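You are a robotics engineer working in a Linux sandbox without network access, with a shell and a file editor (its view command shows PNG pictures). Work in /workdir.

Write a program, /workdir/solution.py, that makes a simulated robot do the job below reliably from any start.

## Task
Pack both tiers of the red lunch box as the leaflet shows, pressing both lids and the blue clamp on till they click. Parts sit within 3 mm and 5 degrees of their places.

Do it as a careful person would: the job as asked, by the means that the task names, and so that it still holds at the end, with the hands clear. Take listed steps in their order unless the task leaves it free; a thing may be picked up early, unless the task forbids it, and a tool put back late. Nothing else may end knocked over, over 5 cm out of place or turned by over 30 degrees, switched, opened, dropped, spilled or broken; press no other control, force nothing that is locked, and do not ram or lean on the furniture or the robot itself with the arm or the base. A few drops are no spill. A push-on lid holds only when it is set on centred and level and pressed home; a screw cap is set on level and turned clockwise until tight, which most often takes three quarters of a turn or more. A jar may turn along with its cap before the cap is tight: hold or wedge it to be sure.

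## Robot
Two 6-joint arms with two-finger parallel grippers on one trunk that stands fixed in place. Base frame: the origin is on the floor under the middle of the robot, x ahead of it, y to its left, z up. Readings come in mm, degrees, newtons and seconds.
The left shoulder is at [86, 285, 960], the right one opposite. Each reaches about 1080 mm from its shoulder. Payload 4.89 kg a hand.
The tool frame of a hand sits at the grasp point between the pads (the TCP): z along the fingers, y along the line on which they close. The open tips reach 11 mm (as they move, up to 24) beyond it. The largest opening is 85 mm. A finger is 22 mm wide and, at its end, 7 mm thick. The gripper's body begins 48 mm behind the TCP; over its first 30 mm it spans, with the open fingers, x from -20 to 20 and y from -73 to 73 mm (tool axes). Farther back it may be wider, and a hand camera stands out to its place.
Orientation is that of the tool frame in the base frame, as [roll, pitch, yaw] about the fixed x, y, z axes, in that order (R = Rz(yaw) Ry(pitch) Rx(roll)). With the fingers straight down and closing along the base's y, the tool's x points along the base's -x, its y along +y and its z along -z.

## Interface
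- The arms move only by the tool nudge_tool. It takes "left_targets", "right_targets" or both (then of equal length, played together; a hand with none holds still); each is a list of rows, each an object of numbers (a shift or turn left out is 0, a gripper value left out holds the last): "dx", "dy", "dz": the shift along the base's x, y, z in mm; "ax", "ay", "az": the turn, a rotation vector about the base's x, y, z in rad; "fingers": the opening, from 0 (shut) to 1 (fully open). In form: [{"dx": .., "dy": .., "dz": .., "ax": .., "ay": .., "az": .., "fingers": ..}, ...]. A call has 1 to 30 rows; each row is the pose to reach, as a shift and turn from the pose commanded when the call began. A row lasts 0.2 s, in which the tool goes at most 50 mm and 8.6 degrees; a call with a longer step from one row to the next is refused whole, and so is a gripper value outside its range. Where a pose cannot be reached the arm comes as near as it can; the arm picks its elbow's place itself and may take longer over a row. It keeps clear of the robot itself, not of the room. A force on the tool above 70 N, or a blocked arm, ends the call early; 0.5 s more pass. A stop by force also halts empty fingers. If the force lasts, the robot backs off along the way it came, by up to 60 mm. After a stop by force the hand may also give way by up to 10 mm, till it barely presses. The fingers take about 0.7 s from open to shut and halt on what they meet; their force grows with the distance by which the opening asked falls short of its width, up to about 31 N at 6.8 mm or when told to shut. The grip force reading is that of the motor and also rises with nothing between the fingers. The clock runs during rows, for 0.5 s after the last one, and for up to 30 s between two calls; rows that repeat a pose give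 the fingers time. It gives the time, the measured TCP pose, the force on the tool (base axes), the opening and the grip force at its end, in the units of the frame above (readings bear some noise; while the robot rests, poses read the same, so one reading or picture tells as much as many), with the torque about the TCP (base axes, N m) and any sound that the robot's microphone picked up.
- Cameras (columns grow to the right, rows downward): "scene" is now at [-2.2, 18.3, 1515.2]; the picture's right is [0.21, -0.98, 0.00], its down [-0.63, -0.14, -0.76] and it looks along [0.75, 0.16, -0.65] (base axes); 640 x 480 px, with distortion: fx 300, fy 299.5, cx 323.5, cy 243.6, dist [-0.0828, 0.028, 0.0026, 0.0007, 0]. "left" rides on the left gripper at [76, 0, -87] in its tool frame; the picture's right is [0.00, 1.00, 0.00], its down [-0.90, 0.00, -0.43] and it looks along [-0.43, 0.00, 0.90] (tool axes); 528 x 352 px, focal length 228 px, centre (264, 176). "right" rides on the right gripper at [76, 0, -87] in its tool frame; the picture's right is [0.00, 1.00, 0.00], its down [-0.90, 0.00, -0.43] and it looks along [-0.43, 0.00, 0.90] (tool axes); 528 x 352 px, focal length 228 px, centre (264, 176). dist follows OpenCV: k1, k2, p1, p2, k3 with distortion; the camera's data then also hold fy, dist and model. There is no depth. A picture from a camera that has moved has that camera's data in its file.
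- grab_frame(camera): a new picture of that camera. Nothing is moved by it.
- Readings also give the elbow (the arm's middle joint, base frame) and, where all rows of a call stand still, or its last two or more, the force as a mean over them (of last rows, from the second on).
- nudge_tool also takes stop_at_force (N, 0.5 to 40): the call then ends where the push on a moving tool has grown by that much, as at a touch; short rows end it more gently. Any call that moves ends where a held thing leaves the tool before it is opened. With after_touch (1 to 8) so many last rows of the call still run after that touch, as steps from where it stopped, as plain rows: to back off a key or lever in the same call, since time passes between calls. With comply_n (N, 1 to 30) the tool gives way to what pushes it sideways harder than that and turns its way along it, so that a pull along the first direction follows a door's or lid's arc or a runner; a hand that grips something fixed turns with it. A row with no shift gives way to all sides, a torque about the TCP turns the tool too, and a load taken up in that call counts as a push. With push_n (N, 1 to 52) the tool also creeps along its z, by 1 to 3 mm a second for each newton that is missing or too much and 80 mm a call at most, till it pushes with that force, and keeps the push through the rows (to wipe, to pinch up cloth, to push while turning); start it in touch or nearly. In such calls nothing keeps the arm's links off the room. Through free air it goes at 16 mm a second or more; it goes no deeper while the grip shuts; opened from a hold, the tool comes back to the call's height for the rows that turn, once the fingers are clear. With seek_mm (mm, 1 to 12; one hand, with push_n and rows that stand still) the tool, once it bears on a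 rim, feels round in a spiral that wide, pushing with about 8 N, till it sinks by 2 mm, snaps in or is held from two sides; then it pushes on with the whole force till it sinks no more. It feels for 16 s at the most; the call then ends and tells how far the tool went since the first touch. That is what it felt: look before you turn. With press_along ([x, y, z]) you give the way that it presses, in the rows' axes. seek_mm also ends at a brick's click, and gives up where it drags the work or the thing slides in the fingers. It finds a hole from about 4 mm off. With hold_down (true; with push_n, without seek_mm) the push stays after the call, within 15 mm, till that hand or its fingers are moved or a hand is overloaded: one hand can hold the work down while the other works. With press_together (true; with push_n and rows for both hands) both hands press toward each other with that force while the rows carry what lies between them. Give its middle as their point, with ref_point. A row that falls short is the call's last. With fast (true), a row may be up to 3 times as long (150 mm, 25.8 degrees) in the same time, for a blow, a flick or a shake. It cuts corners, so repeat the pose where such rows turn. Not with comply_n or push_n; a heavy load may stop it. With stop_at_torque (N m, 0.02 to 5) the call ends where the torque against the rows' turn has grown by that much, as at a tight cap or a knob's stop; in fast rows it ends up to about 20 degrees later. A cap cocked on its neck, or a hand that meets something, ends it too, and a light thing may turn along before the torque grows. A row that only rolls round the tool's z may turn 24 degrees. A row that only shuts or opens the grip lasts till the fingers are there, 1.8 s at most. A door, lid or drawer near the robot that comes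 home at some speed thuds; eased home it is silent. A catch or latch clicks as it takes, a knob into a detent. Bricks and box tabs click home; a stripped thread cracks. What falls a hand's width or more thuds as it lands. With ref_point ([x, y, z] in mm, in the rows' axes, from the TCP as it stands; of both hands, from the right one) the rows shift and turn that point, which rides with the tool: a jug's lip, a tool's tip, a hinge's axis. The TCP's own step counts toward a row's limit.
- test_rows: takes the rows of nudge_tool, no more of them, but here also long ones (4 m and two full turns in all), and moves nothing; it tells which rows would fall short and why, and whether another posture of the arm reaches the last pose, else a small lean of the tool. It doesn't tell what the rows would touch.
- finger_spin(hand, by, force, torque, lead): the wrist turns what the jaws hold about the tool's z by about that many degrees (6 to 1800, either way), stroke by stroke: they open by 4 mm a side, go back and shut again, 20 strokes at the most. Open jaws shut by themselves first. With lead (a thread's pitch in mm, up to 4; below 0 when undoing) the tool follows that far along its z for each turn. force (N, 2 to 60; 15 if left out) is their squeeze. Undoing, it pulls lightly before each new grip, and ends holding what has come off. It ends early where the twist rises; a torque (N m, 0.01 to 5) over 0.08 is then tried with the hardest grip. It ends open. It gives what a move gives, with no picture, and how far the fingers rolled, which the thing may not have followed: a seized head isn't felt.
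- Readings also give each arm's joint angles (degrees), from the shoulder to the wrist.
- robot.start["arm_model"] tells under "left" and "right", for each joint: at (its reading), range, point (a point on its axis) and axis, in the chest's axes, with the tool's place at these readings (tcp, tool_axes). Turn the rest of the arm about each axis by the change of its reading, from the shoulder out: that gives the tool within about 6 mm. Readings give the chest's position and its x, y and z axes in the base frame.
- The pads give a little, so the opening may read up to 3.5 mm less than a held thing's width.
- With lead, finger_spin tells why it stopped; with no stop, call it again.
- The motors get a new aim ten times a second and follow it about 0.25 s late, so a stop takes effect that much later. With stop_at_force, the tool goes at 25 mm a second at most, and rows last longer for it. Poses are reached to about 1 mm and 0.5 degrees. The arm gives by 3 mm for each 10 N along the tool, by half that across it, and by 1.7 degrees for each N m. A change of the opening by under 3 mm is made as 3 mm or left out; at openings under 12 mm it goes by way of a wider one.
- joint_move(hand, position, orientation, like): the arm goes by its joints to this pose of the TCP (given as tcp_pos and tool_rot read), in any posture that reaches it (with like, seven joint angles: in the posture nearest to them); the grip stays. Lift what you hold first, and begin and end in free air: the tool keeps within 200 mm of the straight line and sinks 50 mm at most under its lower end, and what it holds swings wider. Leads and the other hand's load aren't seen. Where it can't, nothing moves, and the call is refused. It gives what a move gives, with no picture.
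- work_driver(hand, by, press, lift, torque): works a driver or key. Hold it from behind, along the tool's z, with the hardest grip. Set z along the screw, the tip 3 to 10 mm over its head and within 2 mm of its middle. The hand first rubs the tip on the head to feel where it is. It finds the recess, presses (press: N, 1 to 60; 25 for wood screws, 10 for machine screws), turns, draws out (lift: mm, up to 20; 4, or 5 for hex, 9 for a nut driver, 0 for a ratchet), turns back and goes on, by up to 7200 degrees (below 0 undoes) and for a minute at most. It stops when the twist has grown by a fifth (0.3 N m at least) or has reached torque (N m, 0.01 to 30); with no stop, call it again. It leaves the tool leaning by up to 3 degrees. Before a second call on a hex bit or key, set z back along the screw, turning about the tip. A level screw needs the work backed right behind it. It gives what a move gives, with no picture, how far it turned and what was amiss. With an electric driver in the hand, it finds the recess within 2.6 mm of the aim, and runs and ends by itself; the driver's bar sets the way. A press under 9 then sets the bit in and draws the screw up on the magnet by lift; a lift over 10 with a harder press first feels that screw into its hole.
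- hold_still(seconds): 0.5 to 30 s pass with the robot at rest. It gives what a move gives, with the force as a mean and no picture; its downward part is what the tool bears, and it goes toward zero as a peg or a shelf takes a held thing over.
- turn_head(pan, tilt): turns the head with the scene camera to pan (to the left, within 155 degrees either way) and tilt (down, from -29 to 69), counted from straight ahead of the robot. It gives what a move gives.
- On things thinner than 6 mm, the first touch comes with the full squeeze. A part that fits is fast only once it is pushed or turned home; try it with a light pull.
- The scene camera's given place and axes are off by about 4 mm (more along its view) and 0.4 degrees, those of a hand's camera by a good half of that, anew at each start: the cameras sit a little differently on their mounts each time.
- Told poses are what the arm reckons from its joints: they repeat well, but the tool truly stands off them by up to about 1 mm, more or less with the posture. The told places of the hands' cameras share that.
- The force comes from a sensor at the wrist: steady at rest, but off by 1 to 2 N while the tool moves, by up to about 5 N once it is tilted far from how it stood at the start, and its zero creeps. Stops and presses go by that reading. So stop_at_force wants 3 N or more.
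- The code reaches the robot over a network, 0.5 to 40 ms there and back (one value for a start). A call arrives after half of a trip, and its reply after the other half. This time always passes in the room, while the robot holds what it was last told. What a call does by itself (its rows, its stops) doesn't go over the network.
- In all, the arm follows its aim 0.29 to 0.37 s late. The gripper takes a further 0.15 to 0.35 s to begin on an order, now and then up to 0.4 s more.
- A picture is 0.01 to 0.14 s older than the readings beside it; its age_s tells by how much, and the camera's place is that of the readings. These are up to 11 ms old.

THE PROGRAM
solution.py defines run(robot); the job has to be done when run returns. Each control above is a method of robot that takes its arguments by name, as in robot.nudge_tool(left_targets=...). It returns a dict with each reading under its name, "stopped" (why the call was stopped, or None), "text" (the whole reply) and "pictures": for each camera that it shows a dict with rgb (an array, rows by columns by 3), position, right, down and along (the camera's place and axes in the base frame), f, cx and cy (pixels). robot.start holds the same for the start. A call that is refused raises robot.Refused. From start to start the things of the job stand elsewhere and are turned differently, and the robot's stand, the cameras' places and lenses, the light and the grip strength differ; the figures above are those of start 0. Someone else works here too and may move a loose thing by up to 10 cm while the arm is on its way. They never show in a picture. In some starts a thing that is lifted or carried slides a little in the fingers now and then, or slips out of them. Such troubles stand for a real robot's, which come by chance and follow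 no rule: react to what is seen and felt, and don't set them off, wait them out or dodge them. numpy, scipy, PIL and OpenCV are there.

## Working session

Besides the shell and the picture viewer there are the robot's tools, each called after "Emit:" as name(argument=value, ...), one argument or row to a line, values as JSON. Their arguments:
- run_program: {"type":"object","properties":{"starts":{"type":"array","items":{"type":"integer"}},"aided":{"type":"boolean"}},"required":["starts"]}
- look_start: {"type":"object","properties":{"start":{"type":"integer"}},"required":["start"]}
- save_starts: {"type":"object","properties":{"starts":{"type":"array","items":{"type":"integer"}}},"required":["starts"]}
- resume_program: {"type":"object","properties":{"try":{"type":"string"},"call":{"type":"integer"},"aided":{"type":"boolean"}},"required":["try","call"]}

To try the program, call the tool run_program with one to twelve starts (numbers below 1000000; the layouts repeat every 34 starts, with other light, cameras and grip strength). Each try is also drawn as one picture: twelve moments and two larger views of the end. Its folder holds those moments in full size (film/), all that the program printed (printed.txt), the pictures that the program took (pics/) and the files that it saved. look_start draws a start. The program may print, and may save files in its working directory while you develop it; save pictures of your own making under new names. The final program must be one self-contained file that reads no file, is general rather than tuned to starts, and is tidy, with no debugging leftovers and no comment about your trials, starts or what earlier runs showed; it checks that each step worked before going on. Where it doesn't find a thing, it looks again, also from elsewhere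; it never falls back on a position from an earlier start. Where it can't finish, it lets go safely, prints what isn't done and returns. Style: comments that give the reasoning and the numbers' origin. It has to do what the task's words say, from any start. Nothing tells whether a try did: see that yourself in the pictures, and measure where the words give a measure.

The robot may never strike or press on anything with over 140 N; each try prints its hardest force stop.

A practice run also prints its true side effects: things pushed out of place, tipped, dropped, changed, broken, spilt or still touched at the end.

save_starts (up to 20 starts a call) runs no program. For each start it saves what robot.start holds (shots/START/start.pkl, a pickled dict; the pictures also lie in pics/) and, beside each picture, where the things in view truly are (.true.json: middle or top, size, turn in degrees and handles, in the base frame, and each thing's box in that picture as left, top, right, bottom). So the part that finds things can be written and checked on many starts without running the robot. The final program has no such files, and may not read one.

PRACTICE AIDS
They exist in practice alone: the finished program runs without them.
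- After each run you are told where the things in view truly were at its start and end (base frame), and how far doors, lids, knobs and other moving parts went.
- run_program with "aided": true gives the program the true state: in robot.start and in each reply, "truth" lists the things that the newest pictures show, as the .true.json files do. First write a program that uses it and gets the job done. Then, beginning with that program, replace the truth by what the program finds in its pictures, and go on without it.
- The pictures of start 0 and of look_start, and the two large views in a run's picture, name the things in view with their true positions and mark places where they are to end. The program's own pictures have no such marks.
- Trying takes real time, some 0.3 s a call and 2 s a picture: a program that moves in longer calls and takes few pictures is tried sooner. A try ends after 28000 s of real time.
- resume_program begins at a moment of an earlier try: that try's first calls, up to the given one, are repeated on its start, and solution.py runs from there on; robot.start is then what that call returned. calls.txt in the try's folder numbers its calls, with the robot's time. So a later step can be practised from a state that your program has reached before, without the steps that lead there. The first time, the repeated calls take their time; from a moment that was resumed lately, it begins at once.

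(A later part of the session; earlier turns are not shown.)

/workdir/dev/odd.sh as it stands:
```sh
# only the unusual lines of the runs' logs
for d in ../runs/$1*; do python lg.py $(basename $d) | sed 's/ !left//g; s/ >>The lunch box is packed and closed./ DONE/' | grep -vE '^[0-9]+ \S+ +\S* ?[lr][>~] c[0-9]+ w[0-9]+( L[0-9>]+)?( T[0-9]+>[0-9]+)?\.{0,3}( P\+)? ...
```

Emit:
run_program(
  starts=[139,145,146,147,148,149,150,151,152,153,154,156],
  aided=true,
)

```text
start 139: the program ran to its end; ended at 1098 s after 555 calls; force stops 0; side effects: none; picture: runs/042_start139/film.png
truly, at the start (base frame, mm): lunch box middle [815.0, -17.0, 753.0], turned -90.0 degrees; box divider middle [705.0, 67.0, 747.0], turned 172.0 degrees; side dish tier middle [690.0, 208.0, 753.0], turned 3.0 degrees; rice roll middle [965.0, -326.0, 745.0], turned -10.0 degrees; rice roll middle [650.0, -510.0, 745.0], turned 69.0 degrees; rice roll middle [865.0, -178.0, 757.0], turned 164.0 degrees; sesame toast finger middle [622.0, -398.0, 752.0], turned -177.0 degrees; sesame toast finger middle [587.0, -130.0, 740.0], turned -20.0 degrees; salad cup middle [596.0, -28.0, 743.0], turned -144.0 degrees; stew cup middle [846.0, -297.0, 755.0], turned 38.0 degrees; omelette slice middle [657.0, -68.0, 742.0], turned 83.0 degrees; omelette slice middle [960.0, -208.0, 742.0], turned -18.0 degrees; small sausage middle [890.0, -407.0, 751.0], turned -1.0 degrees; small sausage middle [756.0, -299.0, 751.0], turned -29.0 degrees; cherry tomato middle [730.0, -489.0, 741.0], turned -133.0 degrees; cherry tomato middle [810.0, -184.0, 753.0], turned 150.0 degrees
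truly, at the end (base frame, mm): lunch box middle [795.0, -17.0, 753.0], turned -90.0 degrees; side dish tier middle [770.0, 233.0, 753.0], turned 4.0 degrees; salad cup middle [596.0, -28.0, 743.0], turned -144.0 degrees; stew cup middle [846.0, -297.0, 755.0], turned 38.0 degrees; omelette slice middle [657.0, -68.0, 742.0], turned 83.0 degrees; omelette slice middle [960.0, -208.0, 742.0], turned -18.0 degrees; small sausage middle [890.0, -407.0, 751.0], turned -1.0 degrees; small sausage middle [756.0, -299.0, 751.0], turned -29.0 degrees; cherry tomato middle [730.0, -489.0, 741.0], turned -133.0 degrees; cherry tomato middle [810.0, -184.0, 753.0], turned 150.0 degrees; broccoli floret middle [917.0, -27.0, 742.0], turned -111.0 degrees; broccoli floret middle [756.0, -169.0, 754.0], turned 10.0 degrees; sealing lid middle [795.0, -17.0, 781.0], turned 90.0 degrees; lunch box lid middle [894.0, 402.0, 741.0], turned -133.0 degrees; lid clamp middle [925.0, 178.0, 787.0], turned -6.0 degrees
[554] >> Stopping: the upper tier does not get into its place. Not done: upper tier, salad cup, stew cup, omelette slice, omelette slice, sausage, sausage, broccoli, broccoli, tomato, tomato, red lid,

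start 145: the program ran to its end; ended at 2082 s after 1093 calls; force stops 0; side effects: none; picture: runs/042_start145/film.png
truly, at the start (base frame, mm): lunch box middle [786.0, 86.0, 753.0], turned -152.0 degrees; box divider middle [618.0, 160.0, 747.0], turned 31.0 degrees; side dish tier middle [777.0, 267.0, 753.0], turned 6.0 degrees; rice roll middle [830.0, -226.0, 757.0], turned 161.0 degrees; rice roll middle [618.0, -62.0, 757.0], turned 113.0 degrees; rice roll middle [966.0, -59.0, 745.0], turned 75.0 degrees; sesame toast finger middle [685.0, -329.0, 752.0], turned 13.0 degrees; sesame toast finger middle [715.0, -139.0, 752.0], turned -149.0 degrees; salad cup middle [930.0, 187.0, 743.0], turned -165.0 degrees; stew cup middle [787.0, -139.0, 755.0], turned -79.0 degrees; omelette slice middle [607.0, 41.0, 742.0], turned -4.0 degrees; omelette slice middle [624.0, -304.0, 754.0], turned -37.0 degrees; small sausage middle [907.0, -336.0, 751.0], turned -104.0 degrees; small sausage middle [966.0, -135.0, 739.0], turned -56.0 degrees; cherry tomato middle [734.0, -395.0, 741.0], turned -43.0 degrees; cherry tomato middle [642.0, -376.0, 741.0], turned 39.0 degrees
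truly, at the end (base frame, mm): lunch box middle [789.0, 88.0, 753.0], turned -152.0 degrees; side dish tier middle [789.0, 88.0, 808.0], turned 28.0 degrees; sealing lid middle [789.0, 88.0, 781.0], turned -152.0 degrees; lunch box lid middle [789.0, 88.0, 836.0], turned 28.0 degrees; lid clamp middle [789.0, 88.0, 803.0], turned -152.0 degrees
[1092] >> The lunch box is packed and closed.

start 146: the program ran to its end; ended at 2151 s after 1166 calls; force stops 0; side effects: none; picture: runs/042_start146/film.png
truly, at the start (base frame, mm): lunch box middle [775.0, 219.0, 753.0], turned -89.0 degrees; box divider middle [938.0, 173.0, 747.0], turned -107.0 degrees; side dish tier middle [831.0, 389.0, 753.0], turned 1.0 degrees; rice roll middle [963.0, 53.0, 745.0], turned 102.0 degrees; rice roll middle [650.0, -303.0, 745.0], turned -84.0 degrees; rice roll middle [700.0, -112.0, 757.0], turned 156.0 degrees; sesame toast finger middle [663.0, 83.0, 752.0], turned 73.0 degrees; sesame toast finger middle [918.0, -113.0, 747.0], turned -72.0 degrees; salad cup middle [602.0, 179.0, 743.0], turned 101.0 degrees; stew cup middle [782.0, -39.0, 755.0], turned -115.0 degrees; omelette slice middle [634.0, 258.0, 742.0], turned 177.0 degrees; omelette slice middle [775.0, 80.0, 754.0], turned 168.0 degrees; small sausage middle [681.0, 167.0, 739.0], turned 104.0 degrees; small sausage middle [861.0, -260.0, 739.0], turned 136.0 degrees; cherry tomato middle [583.0, 105.0, 741.0], turned -114.0 degrees; cherry tomato middle [885.0, -179.0, 753.0], turned -6.0 degrees
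truly, at the end (base frame, mm): lunch box middle [776.0, 219.0, 753.0], turned -90.0 degrees; side dish tier middle [777.0, 219.0, 808.0], turned -91.0 degrees; sealing lid middle [776.0, 219.0, 781.0], turned -91.0 degrees; lunch box lid middle [777.0, 219.0, 836.0], turned -91.0 degrees; lid clamp middle [776.0, 219.0, 803.0], turned -91.0 degrees
[1165] >> The lunch box is packed and closed.

start 147: the program ran to its end; ended at 2171 s after 1099 calls; force stops 0; side effects: none; picture: runs/042_start147/film.png
truly, at the start (base frame, mm): lunch box middle [790.0, 123.0, 753.0], turned 179.0 degrees; box divider middle [636.0, 271.0, 747.0], turned 95.0 degrees; side dish tier middle [804.0, 346.0, 753.0], turned 2.0 degrees; rice roll middle [627.0, -152.0, 757.0], turned -143.0 degrees; rice roll middle [844.0, -174.0, 757.0], turned 147.0 degrees; rice roll middle [620.0, 41.0, 750.0], turned -168.0 degrees; sesame toast finger middle [915.0, -122.0, 752.0], turned -153.0 degrees; sesame toast finger middle [835.0, -345.0, 740.0], turned 41.0 degrees; salad cup middle [925.0, 132.0, 743.0], turned -163.0 degrees; stew cup middle [857.0, -38.0, 755.0], turned 96.0 degrees; omelette slice middle [593.0, 121.0, 742.0], turned 30.0 degrees; omelette slice middle [651.0, -253.0, 754.0], turned 108.0 degrees; small sausage middle [933.0, 30.0, 739.0], turned -98.0 degrees; small sausage middle [604.0, 206.0, 739.0], turned -49.0 degrees; cherry tomato middle [713.0, -328.0, 741.0], turned 146.0 degrees; cherry tomato middle [622.0, -351.0, 741.0], turned 16.0 degrees
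truly, at the end (base frame, mm): lunch box middle [791.0, 124.0, 753.0], turned 180.0 degrees; side dish tier middle [791.0, 124.0, 808.0], turned 0.0 degrees; sealing lid middle [791.0, 124.0, 781.0], turned 180.0 degrees; lunch box lid middle [791.0, 124.0, 836.0], turned 0.0 degrees; lid clamp middle [791.0, 124.0, 803.0], turned 0.0 degrees
[1098] >> The lunch box is packed and closed.

start 148: the program ran to its end; ended at 2308 s after 1174 calls; force stops 0; side effects: none; picture: runs/042_start148/film.png
truly, at the start (base frame, mm): lunch box middle [907.0, 83.0, 753.0], turned -1.0 degrees; box divider middle [627.0, 255.0, 747.0], turned 127.0 degrees; side dish tier middle [799.0, 246.0, 753.0], turned -15.0 degrees; rice roll middle [918.0, -279.0, 757.0], turned 4.0 degrees; rice roll middle [706.0, -319.0, 757.0], turned -20.0 degrees; rice roll middle [661.0, 20.0, 745.0], turned -32.0 degrees; sesame toast finger middle [633.0, -272.0, 752.0], turned -99.0 degrees; sesame toast finger middle [627.0, -391.0, 740.0], turned -113.0 degrees; salad cup middle [648.0, -63.0, 755.0], turned 73.0 degrees; stew cup middle [890.0, -118.0, 755.0], turned -152.0 degrees; omelette slice middle [758.0, -387.0, 742.0], turned -94.0 degrees; omelette slice middle [685.0, 132.0, 742.0], turned 7.0 degrees; small sausage middle [957.0, -181.0, 739.0], turned -174.0 degrees; small sausage middle [744.0, -77.0, 751.0], turned 125.0 degrees; cherry tomato middle [769.0, 3.0, 741.0], turned -93.0 degrees; cherry tomato middle [831.0, -12.0, 741.0], turned -114.0 degrees
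truly, at the end (base frame, mm): lunch box middle [819.0, 103.0, 753.0], turned -1.0 degrees; side dish tier middle [819.0, 103.0, 808.0], turned 179.0 degrees; sealing lid middle [819.0, 103.0, 781.0], turned 179.0 degrees; lunch box lid middle [819.0, 103.0, 836.0], turned -1.0 degrees; lid clamp middle [819.0, 103.0, 803.0], turned -1.0 degrees
[1173] >> The lunch box is packed and closed.

start 149: the program ran to its end; ended at 741 s after 381 calls; force stops 0; side effects: none; picture: runs/042_start149/film.png
truly, at the start (base frame, mm): lunch box middle [769.0, 115.0, 753.0], turned -82.0 degrees; box divider middle [644.0, 154.0, 747.0], turned 175.0 degrees; side dish tier middle [818.0, 294.0, 753.0], turned 0.0 degrees; rice roll middle [620.0, -204.0, 757.0], turned 70.0 degrees; rice roll middle [656.0, 12.0, 745.0], turned -46.0 degrees; rice roll middle [596.0, -273.0, 746.0], turned 7.0 degrees; sesame toast finger middle [790.0, -240.0, 752.0], turned -148.0 degrees; sesame toast finger middle [605.0, -365.0, 745.0], turned -83.0 degrees; salad cup middle [944.0, -254.0, 749.0], turned -145.0 degrees; stew cup middle [845.0, -330.0, 755.0], turned -42.0 degrees; omelette slice middle [705.0, -241.0, 754.0], turned 163.0 degrees; omelette slice middle [968.0, -89.0, 742.0], turned -108.0 degrees; small sausage middle [842.0, -198.0, 751.0], turned 84.0 degrees; small sausage middle [948.0, -177.0, 739.0], turned -70.0 degrees; cherry tomato middle [700.0, -170.0, 753.0], turned -38.0 degrees; cherry tomato middle [691.0, -388.0, 741.0], turned 63.0 degrees
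truly, at the end (base frame, mm): lunch box middle [769.0, 115.0, 753.0], turned -82.0 degrees; box divider middle [772.0, 89.0, 751.0], turned 98.0 degrees; side dish tier middle [818.0, 294.0, 753.0], turned 0.0 degrees; rice roll middle [764.0, 145.0, 749.0], turned -83.0 degrees; rice roll middle [760.0, 179.0, 749.0], turned 98.0 degrees; rice roll middle [596.0, -273.0, 746.0], turned 7.0 degrees; sesame toast finger middle [790.0, -240.0, 752.0], turned -148.0 degrees; sesame toast finger middle [605.0, -365.0, 745.0], turned -83.0 degrees; salad cup middle [944.0, -254.0, 749.0], turned -145.0 degrees; stew cup middle [845.0, -330.0, 755.0], turned -42.0 degrees; omelette slice middle [705.0, -241.0, 754.0], turned 163.0 degrees; omelette slice middle [968.0, -89.0, 742.0], turned -108.0 degrees; small sausage middle [842.0, -198.0, 751.0], turned 84.0 degrees; small sausage middle [948.0, -177.0, 739.0], turned -70.0 degrees; cherry tomato middle [700.0, -170.0, 753.0], turned -38.0 degrees; cherry tomato middle [691.0, -388.0, 741.0], turned 63.0 degrees
ValueError: need at least one array to concatenate

start 150: the program ran to its end; ended at 2331 s after 1218 calls; force stops 0; side effects: none; picture: runs/042_start150/film.png
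truly, at the start (base frame, mm): lunch box middle [796.0, -106.0, 753.0], turned -95.0 degrees; box divider middle [683.0, -69.0, 747.0], turned 153.0 degrees; side dish tier middle [761.0, 112.0, 753.0], turned 9.0 degrees; rice roll middle [675.0, -218.0, 750.0], turned 19.0 degrees; rice roll middle [863.0, -248.0, 757.0], turned 176.0 degrees; rice roll middle [615.0, -602.0, 745.0], turned 159.0 degrees; sesame toast finger middle [613.0, -343.0, 752.0], turned 110.0 degrees; sesame toast finger middle [903.0, -537.0, 752.0], turned -55.0 degrees; salad cup middle [574.0, -253.0, 743.0], turned 158.0 degrees; stew cup middle [659.0, -467.0, 755.0], turned -78.0 degrees; omelette slice middle [915.0, -141.0, 742.0], turned -163.0 degrees; omelette slice middle [588.0, -453.0, 742.0], turned -127.0 degrees; small sausage middle [986.0, -146.0, 739.0], turned -90.0 degrees; small sausage middle [854.0, -483.0, 751.0], turned 131.0 degrees; cherry tomato middle [803.0, -460.0, 753.0], turned 103.0 degrees; cherry tomato middle [780.0, -371.0, 753.0], turned 149.0 degrees
truly, at the end (base frame, mm): lunch box middle [777.0, -47.0, 753.0], turned -80.0 degrees; side dish tier middle [777.0, -48.0, 808.0], turned 100.0 degrees; sealing lid middle [777.0, -47.0, 781.0], turned -80.0 degrees; lunch box lid middle [777.0, -48.0, 836.0], turned 100.0 degrees; lid clamp middle [777.0, -47.0, 803.0], turned 100.0 degrees
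[1216] >> The lunch box is packed and closed.

start 151: the program ran to its end; ended at 2227 s after 1215 calls; force stops 0; side effects: none; picture: runs/042_start151/film.png
truly, at the start (base frame, mm): lunch box middle [890.0, 227.0, 753.0], turned -171.0 degrees; box divider middle [719.0, 231.0, 747.0], turned -63.0 degrees; side dish tier middle [719.0, 372.0, 753.0], turned 176.0 degrees; rice roll middle [861.0, 65.0, 757.0], turned -155.0 degrees; rice roll middle [693.0, -145.0, 757.0], turned 39.0 degrees; rice roll middle [749.0, -284.0, 745.0], turned -167.0 degrees; sesame toast finger middle [600.0, -98.0, 747.0], turned 39.0 degrees; sesame toast finger middle [822.0, -132.0, 752.0], turned -110.0 degrees; salad cup middle [968.0, -99.0, 743.0], turned 65.0 degrees; stew cup middle [907.0, -198.0, 755.0], turned -117.0 degrees; omelette slice middle [734.0, 61.0, 754.0], turned 144.0 degrees; omelette slice middle [592.0, 252.0, 742.0], turned 73.0 degrees; small sausage middle [901.0, -24.0, 751.0], turned 165.0 degrees; small sausage middle [803.0, -61.0, 751.0], turned 137.0 degrees; cherry tomato middle [965.0, 36.0, 741.0], turned -158.0 degrees; cherry tomato middle [586.0, -213.0, 741.0], turned 62.0 degrees
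truly, at the end (base frame, mm): lunch box middle [871.0, 215.0, 753.0], turned -111.0 degrees; side dish tier middle [870.0, 215.0, 808.0], turned 69.0 degrees; sealing lid middle [871.0, 215.0, 781.0], turned 69.0 degrees; lunch box lid middle [870.0, 215.0, 836.0], turned -111.0 degrees; lid clamp middle [871.0, 215.0, 803.0], turned -111.0 degrees
[1214] >> The lunch box is packed and closed.

start 152: the program ran to its end; ended at 2200 s after 1184 calls; force stops 0; side effects: none; picture: runs/042_start152/film.png
truly, at the start (base frame, mm): lunch box middle [730.0, 121.0, 753.0], turned 0.0 degrees; box divider middle [611.0, 276.0, 747.0], turned 176.0 degrees; side dish tier middle [781.0, 283.0, 753.0], turned 2.0 degrees; rice roll middle [707.0, -358.0, 749.0], turned 17.0 degrees; rice roll middle [736.0, 23.0, 746.0], turned -96.0 degrees; rice roll middle [803.0, -359.0, 745.0], turned 71.0 degrees; sesame toast finger middle [876.0, -241.0, 752.0], turned 86.0 degrees; sesame toast finger middle [713.0, -76.0, 752.0], turned -109.0 degrees; salad cup middle [959.0, -63.0, 751.0], turned -67.0 degrees; stew cup middle [907.0, 43.0, 743.0], turned -96.0 degrees; omelette slice middle [616.0, -178.0, 748.0], turned 127.0 degrees; omelette slice middle [677.0, 9.0, 740.0], turned 160.0 degrees; small sausage middle [630.0, -374.0, 739.0], turned 145.0 degrees; small sausage middle [794.0, -278.0, 751.0], turned 114.0 degrees; cherry tomato middle [585.0, 50.0, 741.0], turned -101.0 degrees; cherry tomato middle [931.0, -202.0, 753.0], turned 103.0 degrees
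truly, at the end (base frame, mm): lunch box middle [732.0, 121.0, 753.0], turned 0.0 degrees; side dish tier middle [732.0, 121.0, 808.0], turned 0.0 degrees; sealing lid middle [732.0, 121.0, 781.0], turned 180.0 degrees; lunch box lid middle [732.0, 121.0, 836.0], turned 180.0 degrees; lid clamp middle [732.0, 121.0, 803.0], turned 0.0 degrees
[1183] >> The lunch box is packed and closed.

start 153: the program ran to its end; ended at 2058 s after 1054 calls; force stops 0; side effects: none; picture: runs/042_start153/film.png
truly, at the start (base frame, mm): lunch box middle [777.0, 116.0, 753.0], turned -94.0 degrees; box divider middle [648.0, 129.0, 747.0], turned -88.0 degrees; side dish tier middle [800.0, 280.0, 753.0], turned 0.0 degrees; rice roll middle [803.0, -153.0, 757.0], turned -134.0 degrees; rice roll middle [635.0, 21.0, 745.0], turned -154.0 degrees; rice roll middle [667.0, -402.0, 745.0], turned 57.0 degrees; sesame toast finger middle [600.0, -173.0, 747.0], turned 84.0 degrees; sesame toast finger middle [886.0, -337.0, 752.0], turned 23.0 degrees; salad cup middle [935.0, -253.0, 751.0], turned -25.0 degrees; stew cup middle [604.0, -257.0, 750.0], turned 80.0 degrees; omelette slice middle [879.0, 56.0, 742.0], turned -88.0 degrees; omelette slice middle [836.0, -227.0, 754.0], turned -72.0 degrees; small sausage middle [690.0, -237.0, 751.0], turned 113.0 degrees; small sausage middle [968.0, -32.0, 739.0], turned -137.0 degrees; cherry tomato middle [713.0, -318.0, 753.0], turned 90.0 degrees; cherry tomato middle [798.0, -391.0, 741.0], turned -40.0 degrees
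truly, at the end (base frame, mm): lunch box middle [778.0, 116.0, 753.0], turned -94.0 degrees; side dish tier middle [777.0, 116.0, 808.0], turned -94.0 degrees; sealing lid middle [778.0, 116.0, 781.0], turned -94.0 degrees; lunch box lid middle [777.0, 116.0, 836.0], turned 86.0 degrees; lid clamp middle [778.0, 116.0, 803.0], turned 86.0 degrees
[1053] >> The lunch box is packed and closed.

start 154: the program ran to its end; ended at 701 s after 328 calls; force stops 0; side effects: none; picture: runs/042_start154/film.png
truly, at the start (base frame, mm): lunch box middle [774.0, 40.0, 753.0], turned -4.0 degrees; box divider middle [642.0, 145.0, 747.0], turned 99.0 degrees; side dish tier middle [858.0, 245.0, 753.0], turned 86.0 degrees; rice roll middle [851.0, -250.0, 757.0], turned -67.0 degrees; rice roll middle [613.0, -126.0, 757.0], turned -131.0 degrees; rice roll middle [616.0, 66.0, 745.0], turned 92.0 degrees; sesame toast finger middle [616.0, -21.0, 746.0], turned 14.0 degrees; sesame toast finger middle [684.0, -252.0, 752.0], turned -63.0 degrees; salad cup middle [903.0, -111.0, 755.0], turned 152.0 degrees; stew cup middle [927.0, -209.0, 750.0], turned 172.0 degrees; omelette slice middle [757.0, -222.0, 754.0], turned 152.0 degrees; omelette slice middle [914.0, 33.0, 742.0], turned -9.0 degrees; small sausage middle [891.0, -317.0, 751.0], turned 164.0 degrees; small sausage middle [672.0, -339.0, 751.0], turned -143.0 degrees; cherry tomato middle [750.0, -100.0, 753.0], turned -103.0 degrees; cherry tomato middle [934.0, -260.0, 741.0], turned -98.0 degrees
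truly, at the end (base frame, mm): lunch box middle [777.0, 37.0, 753.0], turned -3.0 degrees; box divider middle [907.0, -455.0, 737.0], turned 146.0 degrees; side dish tier middle [858.0, 245.0, 753.0], turned 86.0 degrees; rice roll middle [851.0, -250.0, 757.0], turned -67.0 degrees; rice roll middle [613.0, -126.0, 757.0], turned -131.0 degrees; rice roll middle [616.0, 66.0, 745.0], turned 92.0 degrees; sesame toast finger middle [616.0, -21.0, 746.0], turned 14.0 degrees; sesame toast finger middle [684.0, -252.0, 752.0], turned -63.0 degrees; salad cup middle [903.0, -111.0, 755.0], turned 152.0 degrees; stew cup middle [927.0, -209.0, 750.0], turned 171.0 degrees; omelette slice middle [757.0, -222.0, 754.0], turned 152.0 degrees; omelette slice middle [914.0, 33.0, 742.0], turned -9.0 degrees; small sausage middle [891.0, -317.0, 751.0], turned 164.0 degrees; small sausage middle [672.0, -339.0, 751.0], turned -143.0 degrees; cherry tomato middle [750.0, -100.0, 753.0], turned -103.0 degrees; cherry tomato middle [934.0, -260.0, 741.0], turned -98.0 degrees
[327] >> Stopping: the divider does not get into its place. Not done: divider, rice roll, rice roll, rice roll, toast finger, toast finger, white lid, upper tier, salad cup, stew cup, omelette slice,

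start 156: the program ran to its end; ended at 1993 s after 1035 calls; force stops 0; side effects: none; picture: runs/042_start156/film.png
truly, at the start (base frame, mm): lunch box middle [770.0, 140.0, 753.0], turned -95.0 degrees; box divider middle [667.0, 197.0, 747.0], turned -2.0 degrees; side dish tier middle [795.0, 345.0, 753.0], turned 2.0 degrees; rice roll middle [958.0, -130.0, 745.0], turned -178.0 degrees; rice roll middle [645.0, -278.0, 757.0], turned -30.0 degrees; rice roll middle [748.0, -315.0, 752.0], turned -178.0 degrees; sesame toast finger middle [946.0, -200.0, 747.0], turned -123.0 degrees; sesame toast finger middle [887.0, -261.0, 752.0], turned -77.0 degrees; salad cup middle [960.0, -18.0, 743.0], turned -139.0 degrees; stew cup middle [891.0, -131.0, 755.0], turned -138.0 degrees; omelette slice middle [941.0, 139.0, 742.0], turned 53.0 degrees; omelette slice middle [865.0, 128.0, 742.0], turned 87.0 degrees; small sausage middle [601.0, 120.0, 739.0], turned 175.0 degrees; small sausage middle [716.0, -153.0, 751.0], turned 112.0 degrees; cherry tomato middle [749.0, -236.0, 753.0], turned -168.0 degrees; cherry tomato middle [765.0, 16.0, 753.0], turned -66.0 degrees
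truly, at the end (base frame, mm): lunch box middle [770.0, 141.0, 753.0], turned -94.0 degrees; side dish tier middle [771.0, 142.0, 808.0], turned -94.0 degrees; sealing lid middle [770.0, 141.0, 781.0], turned 86.0 degrees; lunch box lid middle [771.0, 142.0, 836.0], turned 86.0 degrees; lid clamp middle [770.0, 141.0, 803.0], turned -94.0 degrees
[1034] >> The lunch box is packed and closed.
```

```bash
cd /workdir/dev; bash odd.sh 042 200 | cut -c1-200; echo; tail -25 ../runs/042_start149/log.txt | cut -c1-170
```

```text
== 042_start139
432 white l> P+ >>the upper tier cannot be gripped. >>the upper tier cannot be gripped. >>the upper tier cannot be gripped. >>the upper tier cannot be gripped. >>the upper tier cannot be gripped. >>th
END 1097.6 
== 042_start145
336 toast r> >>The toast finger is not where it was; looking for it.
695 sausa r> L10>10 OFF saus[ 0.6 -1.7 0. ]t0.2 (1.,-1.2,t0)
972 tomat l> ok (-1.1,-0.7,t103)
1063 clamp l> P+ DONE
END 2082.4 
== 042_start146
367 toast l> OFF toas[-1.5 0.6 -0. ]t0.3 (-1.6,0.8,t0)
449 white l>.... P- >>the white lid does not go in.
837 sausa l> ok (0.6,-0.8,t108)
912 brocc l> ok (1.2,2.,t0)
959 brocc l> L10>10 ok (-109.9,1.1,t0)
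1139 clamp l> P+ DONE
END 2150.7 
== 042_start147
331 white l> >>the left arm was stopped in row 3 (left hand): the held thing left the tool
384 upper l>. P+ ok >>The salad cup is not where it was; looking for it. >>The salad cup is not where it was; looking for it.
579 omele l> ! thud stopped in ro >>the left arm was stopped in row 8 (left hand): the held thing left the tool >>The omelette slice is not where it was; looking for it.
887 tomat r> OFF toma[ 1.3 1.5 -0.1]t0.0 (1.2,2.,t0)
1071 clamp l> P+ DONE
END 2171.5 
== 042_start148
412 upper l> >>the left arm was stopped in row 3 (left hand): the held thing left the tool
427 upper l> >>the upper tier does not sit in the hand as it should.
895 brocc l> ! thud stopped in ro >>the left arm was stopped in row 9 (left hand): the held thing left the tool >>The broccoli is not where it was; looking for it.
1146 clamp l> P+ DONE
END 2308.0 
== 042_start149
154 rice  l> ok (-0.6,-0.8,t0) >>The rice roll is not where it was; looking for it. >>the rice roll cannot be gripped. >>the rice roll cannot be gripped. >>the rice roll cannot be gripped. >>the rice 
 File "solution.py", line 2517, in run
 _run(_Robot(robot))
 ~~~~^^^^^^^^^^^^^^^
 File "solution.py", line 2315, in run
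 job.pack()
 ~~~~~~~~^^
 File "solution.py", line 2308, in pack
 self.attempt(self.work_on, place)
 ~~~~~~~~~~~~^^^^^^^^^^^^^^^^^^^^^
 File "solution.py", line 2251, in attempt
 return step(*arguments)
 File "solution.py", line 2280, in work_on
 views = self.inspect(thing)
 File "solution.py", line 1928, in inspect
 if (self.table.locate(thing, views, 15) and thing.score > 0.42 - 0.04 * attempt
 ~~~~~~~~~~~~~~~~~^^^^^^^^^^^^^^^^^^
 File "solution.py", line 2388, in <lambda>
 h = lambda *a, **k: g(f, *a, **k)
 ~^^^^^^^^^^^^
 File "solution.py", line 2409, in _
 r = f(table, thing, views, radius)
 File "solution.py", line 1043, in locate
 self.refine(again, views, others, [thing.pose @ pose(step * way) for way in (0 * X, X, -X, Y, -Y) if step or not way.any()])
 ~~~~~~~~~~~^^^^^^^^^^^^^^^^^^^^^^^^^^^^^^^^^^^^^^^^^^^^^^^^^^^^^^^^^^^^^^^^^^^^^^^^^^^^^^^^^^^^^^^^^^^^^^^^^^^^^^^^^^^^^^^^^
 File "solution.py", line 960, in refine
 best([attempt(start, leeway(6, 12), (6, 4, 3, 2, 1.5), 1.08) for start in starts])
 ~~~~~~~^^^^^^^^^^^^^^^^^^^^^^^^^^^^^^^^^^^^^^^^^^^^^^^
 File "solution.py", line 946, in attempt
 score = support(thing, views, others) / (1 + max(intrusion(thing, others) - 2.5, 0) / 2)
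 ~~~~~~~^^^^^^^^^^^^^^^^^^^^^^
 File "solution.py", line 649, in support
 edges, colours = np.vstack([edge_support(thing, view, others) for view in views]), [np.full(1, 0.5)]
 ~~~~~~~~~^^^^^^^^^^^^^^^^^^^^^^^^^^^^^^^^^^^^^^^^^^^^^^^^^^^^^^^
 return _nx.concatenate(arrs, 0, dtype=dtype, casting=casting)
 ~~~~~~~~~~~~~~~^^^^^^^^^^^^^^^^^^^^^^^^^^^^^^^^^^^^^^^
ValueError: need at least one array to concatenate
END 741.4 
== 042_start150
235 rice  r> >>the right arm was stopped in row 10 (right hand): the held thing left the t >>The rice roll is not where it was; looking for it.
417 toast r> OFF toas[-1.7 0.9 -0. ]t1.2 (-1.3,1.3,t0)
716 sausa r~ L20>20 stop 2.6 above; F [-0.5 1.1 -1. ] T [ 83.7 8.6 -20.3]
871 brocc r> ! thud stopped in ro >>the right arm was stopped in row 10 (right hand): the held thing left the t >>The broccoli is not where it was; looking for it.
1078 tomat r> OFF toma[ 0. 1.6 -0.1]t0.0 (-0.9,1.,t0) >>the tomato cannot be gripped. ok (-0.9,1.,t0)
1189 clamp l> L20>20 P+ DONE
END 2331.0 
== 042_start151
585 salad l> OFF sala[-0.2 -1.6 0. ]t0.0 (0.6,-0.7,t0)
648 stew  r> L30>30 ok (2.,-0.5,t0)
1041 tomat l> OFF toma[-0.6 1.5 -0.1]t0.0 (0.1,0.9,t0) >>the tomato cannot be gripped. ok (0.1,0.9,t0)
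1187 clamp l> P+ DONE
END 2227.1 
== 042_start152
238 rice  l> >>the rice roll has slipped out of the hand. >>The rice roll is not where it was; looking for it.
290 rice  l~ L33>0 T33>0 >>the rice roll has slipped out of the hand.
324 rice  l> L5>0 T5>0 OFF rice[-1.6 0.1 0. ]t0.4 (-1.4,0.,t0)
447 toast r> L10>10 OFF toas[-2.2 -0.2 -0. ]t0.1 (-1.6,0.,t0)
592 salad r~ L20>50 T32>0 >>the right arm was stopped in row 3 (right hand): the held thing left the to
763 omele l> L50>40 T90>0 ok (1.,-0.4,t180)
839 sausa r> ok (0.,-0.8,t0) >>The broccoli is not where it was; looking for it.
1009 tomat l> ok (-0.8,0.,t0) OFF broc[-1.4 -2.9 0. ]t0.0 ok
1156 clamp l> P+ DONE
END 2199.8 
== 042_start153
857 tomat l> >>the tomato has slipped out of the hand.
1026 clamp l> L20>20 P+ DONE
END 2057.7 
== 042_start154
68 divid l> >>the left arm was stopped in row 15 (left hand): the held thing left the too >>The divider is not where it was; looking for it. >>the divider cannot be gripped. >>The divider is not where
174 divid l~ L6>0 T90>90 close w2.1 False 0.0/29.1  >>the fingers missed the divider.
189 divid l~ L6>40 T45>0 close w2.1 False 0.0/27.3  >>the fingers missed the divider. >>The divider is not where it was; looking for it. >>the divider cannot be gripped. >>the divider cannot be grippe
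232 divid l~ L17>40 T54>0 close w2.1 False 0.0/30.6  >>the fingers missed the divider. >>The divider is not where it was; looking for it.
260 divid r~ T90>90 >>the divider has gone from under the hand. >>The divider is not where it was; looking for it.
309 divid r~ L10>10 T90>90 >>Stopping: the divider does not get into its place. Not done: divider, rice 
END 701.5 
== 042_start156
254 toast r> OFF toas[2.1 0. 0. ]t0.1 (2.4,0.8,t0)
419 white l> >>the left arm was stopped in row 3 (left hand): the held thing left the tool
509 salad r> L20>20 OFF sala[ 2.5 -0.3 -0. ]t0.0 (2.1,-0.9,t0)
1006 clamp l> P+ DONE
END 1992.9 

  File "solution.py", line 1928, in inspect
    if (self.table.locate(thing, views, 15) and thing.score > 0.42 - 0.04 * attempt
        ~~~~~~~~~~~~~~~~~^^^^^^^^^^^^^^^^^^
  File "solution.py", line 2388, in <lambda>
    h = lambda *a, **k: g(f, *a, **k)
                        ~^^^^^^^^^^^^
  File "solution.py", line 2409, in _
    r = f(table, thing, views, radius)
  File "solution.py", line 1043, in locate
    self.refine(again, views, others, [thing.pose @ pose(step * way) for way in (0 * X, X, -X, Y, -Y) if step or not way.any()])
    ~~~~~~~~~~~^^^^^^^^^^^^^^^^^^^^^^^^^^^^^^^^^^^^^^^^^^^^^^^^^^^^^^^^^^^^^^^^^^^^^^^^^^^^^^^^^^^^^^^^^^^^^^^^^^^^^^^^^^^^^^^^^
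  File "solution.py", line 960, in refine
    best([attempt(start, leeway(6, 12), (6, 4, 3, 2, 1.5), 1.08) for start in starts])
          ~~~~~~~^^^^^^^^^^^^^^^^^^^^^^^^^^^^^^^^^^^^^^^^^^^^^^^
  File "solution.py", line 946, in attempt
    score = support(thing, views, others) / (1 + max(intrusion(thing, others) - 2.5, 0) / 2)
            ~~~~~~~^^^^^^^^^^^^^^^^^^^^^^
  File "solution.py", line 649, in support
    edges, colours = np.vstack([edge_support(thing, view, others) for view in views]), [np.full(1, 0.5)]
                     ~~~~~~~~~^^^^^^^^^^^^^^^^^^^^^^^^^^^^^^^^^^^^^^^^^^^^^^^^^^^^^^^
    return _nx.concatenate(arrs, 0, dtype=dtype, casting=casting)
           ~~~~~~~~~~~~~~~^^^^^^^^^^^^^^^^^^^^^^^^^^^^^^^^^^^^^^^
ValueError: need at least one array to concatenate
[381] END 741.4 pics 137 real 603 cpu 163
```

```bash
cd /workdir/runs; grep -v '^ ' 042_start149/log.txt | awk -F'[][]' '$2==57 || $2>=178' | cut -c1-200 | grep -v "cannot be" | awk 'NR<12 || NR%3==0' | head -24; grep stock 042_start149/log.txt | cut -c1-400; echo; awk -F'[][]' '$2>=425 && $2<=490' 042_start139/log.txt | cut -c1-170 | head -14; echo;  awk -F'[][]' '$2>=60' 042_start154/log.txt | cut -c1-150 | head -70
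```

```text
[57] stock boa0.56 lea0.60 lun0.83 red0.83 upp0.79 whi0.90 cla0.62 div0.77 sal0.82 ste0.67 ome0.78 ome0.64 toa0.81 toa0.56 ric0.79 ric0.70 ric0.46 tom0.62 tom0.59 sau0.81 sau0.80 bro0.86 bro0.78 bias 
[179]   let go at bottom 3.8 F [ 0.4 -0.3  2. ] opening 48.5>62.0
[190]   follow lunch box s0.69 moved [ 0.1 -0.3 -0. ] 0.19 err [ 0.   0.2 -0.1] yaw -0.2 tilt 0/0
[190]   locate rice roll r15 True at [764.9 145.6 749.4] s0.66 moved 0.8 err [0.9 0.6 0.4] yaw 0.6 tilt 0/0 ses 1.72
[190]   check rice roll ok [-0.9 -0.  -0. ] turn 0.1 TRUE [-0.6 -0.8 -0. ] tilt 0
[197]   locate rice roll r15 True at [1053.7  161.1  745.4] s0.40 moved 11.6 err [289.7  16.1  -3.6] yaw -10.8 tilt 0/0 ses 0.47
[197] >> The rice roll is not where it was; looking for it.
[203]   locate rice roll r160 True at [1053.   157.1  746.3] s0.50 moved 4.2 err [289.   12.1  -2.7] yaw -20.6 tilt 97/0 ses 0.21
[210]   locate rice roll r15 True at [1050.3  163.3  752.4] s0.54 moved 9.1 err [286.3  18.3   3.4] yaw -4.6 tilt 9/0 ses 0.47
[216]   locate rice roll r15 True at [1049.9  161.4  752.1] s0.50 moved 2.0 err [285.9  16.4   3.1] yaw -8.8 tilt 7/0 ses 0.54
[223]   locate rice roll r15 True at [1053.2  154.   745.4] s0.48 moved 10.5 err [289.2   9.   -3.6] yaw -40.4 tilt 0/0 ses 0.57
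[230]   locate rice roll r15 True at [1053.8  155.3  745.4] s0.48 moved 1.4 err [289.8  10.3  -3.6] yaw -32.5 tilt 0/0 ses 0.42
[250]   locate rice roll r15 True at [1093.3  142.9  745.4] s0.54 moved 16.9 err [329.3  -2.1  -3.6] yaw 67.9 tilt 0/0 ses 0.33
[262]   locate rice roll r15 True at [1077.   149.7  745.4] s0.60 moved 7.2 err [313.    4.7  -3.6] yaw 73.1 tilt 0/0 ses 0.33
[274]   locate rice roll r160 True at [1059.7  146.8  746.9] s0.36 moved 16.5 err [295.7   1.8  -2.1] yaw -41.5 tilt 36/0 ses 0.30
[295]   locate rice roll r15 True at [1090.4  145.7  745.4] s0.62 moved 6.4 err [326.4   0.7  -3.6] yaw 70.4 tilt 0/0 ses 0.33
[307]   locate rice roll r15 True at [1105.9  143.8  745.4] s0.65 moved 13.1 err [341.9  -1.2  -3.6] yaw 74.9 tilt 0/0 ses 0.33
[315] >> The rice roll is not where it was; looking for it.
[329]   locate rice roll r15 True at [1122.2  137.1  745.4] s0.62 moved 0.9 err [358.2  -7.9  -3.6] yaw 71.3 tilt 0/0 ses 0.33
[339]   locate rice roll r15 True at [1113.7  139.6  745.4] s0.47 moved 7.9 err [349.7  -5.4  -3.6] yaw 69.7 tilt 0/0 ses 0.33
[349]   locate rice roll r160 True at [1113.7  138.1  745.4] s0.49 moved 1.6 err [349.7  -6.9  -3.6] yaw 70.7 tilt 0/0 ses 0.33
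[357] >> The rice roll is not where it was; looking for it.
[371]   locate rice roll r15 True at [1111.   140.1  745.4] s0.61 moved 3.9 err [347.   -4.9  -3.6] yaw 71.7 tilt 0/0 ses 0.33
[381]   locate rice roll r15 True at [1129.2  135.   745.4] s0.45 moved 13.5 err [365.2 -10.   -3.6] yaw 77.5 tilt 0/0 ses 0.33
[57] stock boa0.56 lea0.60 lun0.83 red0.83 upp0.79 whi0.90 cla0.62 div0.77 sal0.82 ste0.67 ome0.78 ome0.64 toa0.81 toa0.56 ric0.79 ric0.70 ric0.46 tom0.62 tom0.59 sau0.81 sau0.80 bro0.86 bro0.78 bias [np.float64(0.15), np.float64(0.35)] [array([-0.1, -0.2, -0. , -1.4,  0.9, -1.6, -0.1]), array([-0.2, -0. , -0.1, -1.4, -1.2, -2.2, -0.1])]

[432]   locate white lid r15 True at [692.1 411.2 740.5] s0.80 moved 0.2 (no truth) 
[432] MOVE white lid left -> place c0.0 g0.0 w6 lean 0>0 tilt 0>0
[440]   close w6.0 True 6.0/30.3 
[449]   in hand s0.54 shift [ 0.4 -0.3  0. ] turn [0.  0.1 0.1] opening 6.0 (no truth)
[449]   follow lunch box s0.72 moved [-0.1 -0.1 -0. ] -0.14 err [-0.4  0.3 -0.1] yaw 0.1 tilt 0/0
[462]    ! snap 
[463]   press from -0.1: True -0.2/7N/0.1 -0.3/9N/0.1 -0.4/12N/0.1 -0.4/15N/0.1 -0.6/19N/0.1 -1.2/21N/0.1 -1.2/3N/0.1
[463]   let go at bottom 39.5 F [-1.2  1.   3.1] opening 6.0>22.0
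[471]   locate upper tier r15 True at [772.7 231.2 753. ] s0.52 moved 86.5 err [ 2.7 -1.8  0. ] yaw 0.5 tilt 180/0 
[471] >> Trying again: the upper tier cannot be gripped.
[476]   locate upper tier r15 True at [769.9 233.1 759.5] s0.83 moved 7.3 err [-0.1  0.1  6.5] yaw -0.0 tilt 180/0 
[476] >> Trying again: the upper tier cannot be gripped.
[481]   locate upper tier r15 True at [770.1 233.3 759.5] s0.83 moved 0.3 err [0.1 0.3 6.5] yaw -0.1 tilt 180/0 
[481] >> Trying again: the upper tier cannot be gripped.

[62]   locate lunch box r15 True at [774.3  40.4 753. ] s0.83 moved 0.4 err [ 0.3  0.4 -0. ] yaw -0.2 tilt 0/0 
[68]   locate divider r15 True at [641.8 144.5 747.1] s0.74 moved 0.8 err [-0.2 -0.5  0.1] yaw -0.4 tilt 0/0 
[68] MOVE divider left -> place c0.0 g0.0 w3 lean 0>0 tilt 0>0
[75]   close w2.9 True 2.8/32.6 
[77]    ! None stopped in row 15 (left hand): the held thing left the tool; the commanded pose is now the measured one
[77] >> Trying again: the left arm was stopped in row 15 (left hand): the held thing left the tool; the commanded pose is now the measured one.
[77]   let go at bottom 74.5 F [ 0.2 -0.1 -1.1] opening 0.0>0.0
[85]   locate divider r15 True at [779.   51.8 740.9] s0.33 moved 26.8 err [ -1.   -1.2 -21.1] yaw 86.1 tilt 90/90 
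[85] >> The divider is not where it was; looking for it.
[91]   locate divider r160 True at [777.   53.9 740.9] s0.46 moved 2.9 err [ -3.    0.9 -21.1] yaw -87.6 tilt 90/90 
[99]   locate divider r15 True at [775.5  46.  740.9] s0.42 moved 8.1 err [ -4.5  -7.  -21.1] yaw -88.3 tilt 90/90 
[99] >> Trying again: the divider cannot be gripped.
[104]   locate divider r15 True at [786.6  52.9 751.1] s0.34 moved 16.6 err [  6.6  -0.1 -10.9] yaw 66.8 tilt 0/90 
[104] >> The divider is not where it was; looking for it.
[111]   locate divider r160 True at [776.8  54.9 740.9] s0.45 moved 14.3 err [ -3.2   1.9 -21.1] yaw -86.2 tilt 90/90 
[118]   locate divider r15 True at [773.1  47.1 740.9] s0.42 moved 8.6 err [ -6.9  -5.9 -21.1] yaw -82.0 tilt 90/90 
[118] >> Trying again: the divider cannot be gripped.
[122]   locate divider r15 True at [770.9  45.  740.9] s0.44 moved 3.0 err [ -9.1  -8.  -21.1] yaw -80.3 tilt 90/90 
[122] >> Trying again: the divider cannot be gripped.
[126]   locate divider r15 True at [773.1  44.5 740.9] s0.43 moved 2.3 err [ -6.9  -8.5 -21.1] yaw -82.2 tilt 90/90 
[126] >> Trying again: the divider cannot be gripped.
[131]   locate divider r15 True at [774.   37.6 740.9] s0.38 moved 6.9 err [ -6.  -15.4 -21.1] yaw -83.8 tilt 90/90 
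[131] >> The divider is not where it was; looking for it.
[138]   locate divider r160 True at [769.2  40.2 740.9] s0.47 moved 5.5 err [-10.8 -12.8 -21.1] yaw -80.2 tilt 90/90 
[146]   locate divider r15 True at [768.8  40.5 740.9] s0.42 moved 0.5 err [-11.2 -12.5 -21.1] yaw -77.0 tilt 90/90 
[146] >> Trying again: the divider cannot be gripped.
[151]   locate divider r15 True at [768.1  36.3 740.9] s0.42 moved 4.3 err [-11.9 -16.7 -21.1] yaw -76.7 tilt 90/90 
[151] >> Trying again: the divider cannot be gripped.
[155]   locate divider r15 True at [771.3  41.9 740.9] s0.42 moved 6.4 err [ -8.7 -11.1 -21.1] yaw -76.2 tilt 90/90 
[155] >> The divider is not where it was; looking for it.
[161]   locate divider r160 True at [772.   41.5 740.9] s0.47 moved 0.8 err [ -8.  -11.5 -21.1] yaw -82.6 tilt 90/90 
[169]   locate divider r15 True at [771.   47.3 740.9] s0.41 moved 5.8 err [ -9.   -5.7 -21.1] yaw -81.9 tilt 90/90 
[169] >> Trying again: the divider cannot be gripped.
[174]   locate divider r15 True at [782.4  53.8 761.5] s0.46 moved 24.4 err [ 2.4  0.8 -0.5] yaw 74.6 tilt 90/90 
[174] MOVE divider left -> [776.  532.  736.9] c29.6 g13.8 w2 lean 6>0 tilt 90>90
[181]   close w2.1 False 0.0/29.1 
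[181]   let go at bottom 0.0 F [ 0.3 -0.7 -0.1] opening 0.0>12.1
[183] >> Trying again: the fingers missed the divider.
[189]   locate divider r15 True at [787.8  52.  747.8] s0.53 moved 15.6 err [  7.8  -1.  -14.2] yaw 73.6 tilt 45/90 
[189] MOVE divider left -> [776.  532.  747.1] c20.1 g13.8 w2 lean 6>40 tilt 45>0
[196]   close w2.1 False 0.0/27.3 
[196]   let go at bottom 0.0 F [0.6 0.5 0.6] opening 0.0>12.1
[198] >> Trying again: the fingers missed the divider.
[205]   locate divider r15 True at [783.4  54.  740.9] s0.34 moved 8.0 err [  3.4  -0.  -21.1] yaw 76.7 tilt 90/90 
[205] >> The divider is not where it was; looking for it.
[212]   locate divider r160 True at [777.9  54.3 740.9] s0.39 moved 5.5 err [ -2.1   0.3 -21.1] yaw -85.9 tilt 90/90 
[219]   locate divider r15 True at [773.5  47.7 740.9] s0.45 moved 7.9 err [ -6.5  -6.3 -21.1] yaw -81.2 tilt 90/90 
[219] >> Trying again: the divider cannot be gripped.
[223]   locate divider r15 True at [771.7  45.5 740.9] s0.46 moved 2.8 err [ -8.3  -8.5 -21.1] yaw -78.9 tilt 90/90 
[223] >> Trying again: the divider cannot be gripped.
[227]   locate divider r15 True at [773.3  45.6 740.9] s0.45 moved 1.5 err [ -6.7  -8.4 -21.1] yaw -82.2 tilt 90/90 
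[227] >> Trying again: the divider cannot be gripped.
[232]   locate divider r15 True at [783.   54.1 756.5] s0.49 moved 20.3 err [ 3.   0.1 -5.5] yaw 82.1 tilt 54/90 
[232] MOVE divider left -> [776.  532.  747.1] c27.0 g13.8 w2 lean 17>40 tilt 54>0
[239]   close w2.1 False 0.0/30.6 
[239]   let go at bottom 0.0 F [-0.1  0.5  0.7] opening 0.0>6.1
[241] >> Trying again: the fingers missed the divider.
[246]   locate divider r15 True at [786.2  53.7 740.9] s0.37 moved 16.2 err [  6.2   0.7 -21.1] yaw 80.2 tilt 90/90 
[246] >> The divider is not where it was; looking for it.
[253]   locate divider r160 True at [777.5  53.8 740.9] s0.41 moved 8.7 err [ -2.5   0.8 -21.1] yaw -88.6 tilt 90/90 
[260]   locate divider r15 True at [777.9  53.6 740.9] s0.39 moved 0.4 err [ -2.1   0.6 -21.1] yaw -88.8 tilt 90/90 
[260] MOVE divider right -> [652.  172.  736.9] c36.7 g13.8 w2 lean 0>0 tilt 90>90
[266] >> Trying again: the divider has gone from under the hand.
[272]   locate divider r15 True at [780.1  51.6 766.7] s0.41 moved 26.0 err [ 0.1 -1.4  4.7] yaw -89.1 tilt 91/90 
[272] >> The divider is not where it was; looking for it.
[278]   locate divider r160 True at [780.   52.6 762. ] s0.60 moved 4.9 err [ 0.  -0.4 -0. ] yaw 89.4 tilt 86/90 
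[285]   locate divider r15 True at [779.9  53.2 762.8] s0.62 moved 1.0 err [-0.1  0.2  0.8] yaw 89.4 tilt 88/90 
[285] MOVE divider left -> [652.  172.  736.9] c39.8 g13.8 w2 lean 26>0 tilt 88>90
[294]   close w2.1 True 2.4/31.6 
[299]   in hand s0.69 shift [-0.6 -0.4  0.4] turn [0.  2.9 0.1] opening 2.4 err [-0.9  0.4 -0.2] yaw 18.4 tilt 93/88
```

```bash
cd /workdir/dev; cat e43.py; cat data.py | head -30; cat e16.py | head -30
```

```text
"""stock-taking benchmark from the saved survey pictures"""
from ev import *
import json
def survey_views(r,count=20):
    vs=[]; cams={}
    for k,c in r.cams.items():
        cams[k]=copy.copy(c); cams[k].error=np.zeros(7)
    for n in sorted(r.files)[:count]:
        f=r.files[n]; side='left' if 'left' in f else 'right'; j=json.load(open(f[:-4]+'.json'))
        tool=pose(j['position'],np.array([j[k] for k in ('right','down','along')],float).T)@inverse(cams[side].mount)
        v=View(cv2.imread(f)[:,:,::-1].copy(),cams[side],tool,85.3); v.number=n; vs.append(v)
    return vs
if __name__=='__main__':
    r=Run(sys.argv[1]); vs=survey_views(r); T=Table(); t0=time.time()
    S=Table.search
    def search(self,like,views,others,count=1,radius=1e4,fallen=False):
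        res=S(self,like,views,others,count,radius,fallen)
        if like.shape.name in sys.argv[2:]:
            images=[self.evidence(v,like.shape,others) for v in views]
            print(like.shape.name,fallen,self.candidates(like,views,images,radius)[:6,:2].tolist(),[(t.middle.round(),round(t.score,2)) for t in res])
        return res
    Table.search=search
    print(T.take_stock(vs),time.time()-t0)
    print([(t['name'],t['centre'],t['tilt']) for t in r.events[0]['truth']])
import sys,pickle,glob,time,cv2,numpy as np
import os
src=''.join(open(f).read() for f in sorted(glob.glob('/workdir/src/*.py')))
if not os.path.exists("/workdir/dev/sol.py") or open("/workdir/dev/sol.py").read()!=src: open("/workdir/dev/sol.py","w").write(src)
from sol import *
import sol
def mkview(f,cam):
    p=pickle.load(open(f,'rb')); v=View(p['rgb'],cam,pose(p['tcp'],p['R']),p['w']); v.picture=p; v.name=os.path.basename(f)[:-4]; return v
def mkcam(f):
    p=pickle.load(open(f,'rb')); return Camera(p,pose(p['tcp'],p['R']))
def survey(s):
    cams={k:mkcam(f'/workdir/runs/008_start{s}/sv_{k}_0.pkl') for k in ('left','right')}; vs=[]
    for k in cams:
        l=[mkview(f'/workdir/runs/008_start{s}/sv_{k}_{i}.pkl',cams[k]) for i in range(10)]
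        g=np.vstack([v.greys()[1] for v in l]); cams[k].balance=np.median(g/g.mean(1,keepdims=True),0).astype(np.float32); vs+=l
    return cams,vs,pickle.load(open(f'/workdir/runs/008_start{s}/scene.pkl','rb'))['truth']
def draw(v,things,S=2,others=None):
    im=cv2.resize((255*(v.rgb/255.)**.75).astype(np.uint8),None,fx=S,fy=S,interpolation=cv2.INTER_CUBIC)
    for t in things:
        for u in seen_edges(t,v,[o for o in (things if others is None else others) if o is not t])[1]:
            cv2.circle(im,tuple((((u+.5)*S-.5)*16).astype(int)),10,(0,255,255),-1,cv2.LINE_AA,4)
    return im
def crop(v,t,things,size=200,margin=1.25):
    c=v.project(t.middle); h=t.shape.radius*margin*v.focal/((t.middle-v.eye)@v.axes[2])+3; S=size/2/h
    A=np.array([[S,0,size/2-c[0]*S],[0,S,size/2-c[1]*S]]); im=cv2.warpAffine((255*(v.rgb/255.)**.75).astype(np.uint8),A,(size,size),flags=cv2.INTER_CUBIC)
    for u in seen_edges(t,v,[o for o in things if o is not t])[1]: cv2.circle(im,tuple(((u*S+A[:,2])*16).astype(int)),10,(0,255,255),-1,cv2.LINE_AA,4)
    return im
def sheet(ims,cols,out='/workdir/tmp/a.png'):
    ims=list(ims)
    while len(ims)%cols: ims.append(ims[0]*0)
from ev import *
def raw(v,t,size,m):
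    c=v.project(t.middle); h=t.shape.radius*m*v.focal/((t.middle-v.eye)@v.axes[2])+3; S=size/2/h
    A=np.array([[S,0,size/2-c[0]*S],[0,S,size/2-c[1]*S]]); return cv2.warpAffine((255*(v.rgb/255.)**.6).astype(np.uint8),A,(size,size),flags=cv2.INTER_CUBIC)
if __name__=='__main__':
  ims=[]
  for r in runs('024_start3'):
    E=r.select('locate','broccoli')
    for e in (E[:2]+E[-3:] if '39' in r.name else E[:4]):
        T,t,vs=r.load(e); T.locate(t,vs,15); ims+=[raw(v,t,200,1.3) for v in vs][:3]
  sheet(ims,6)
```

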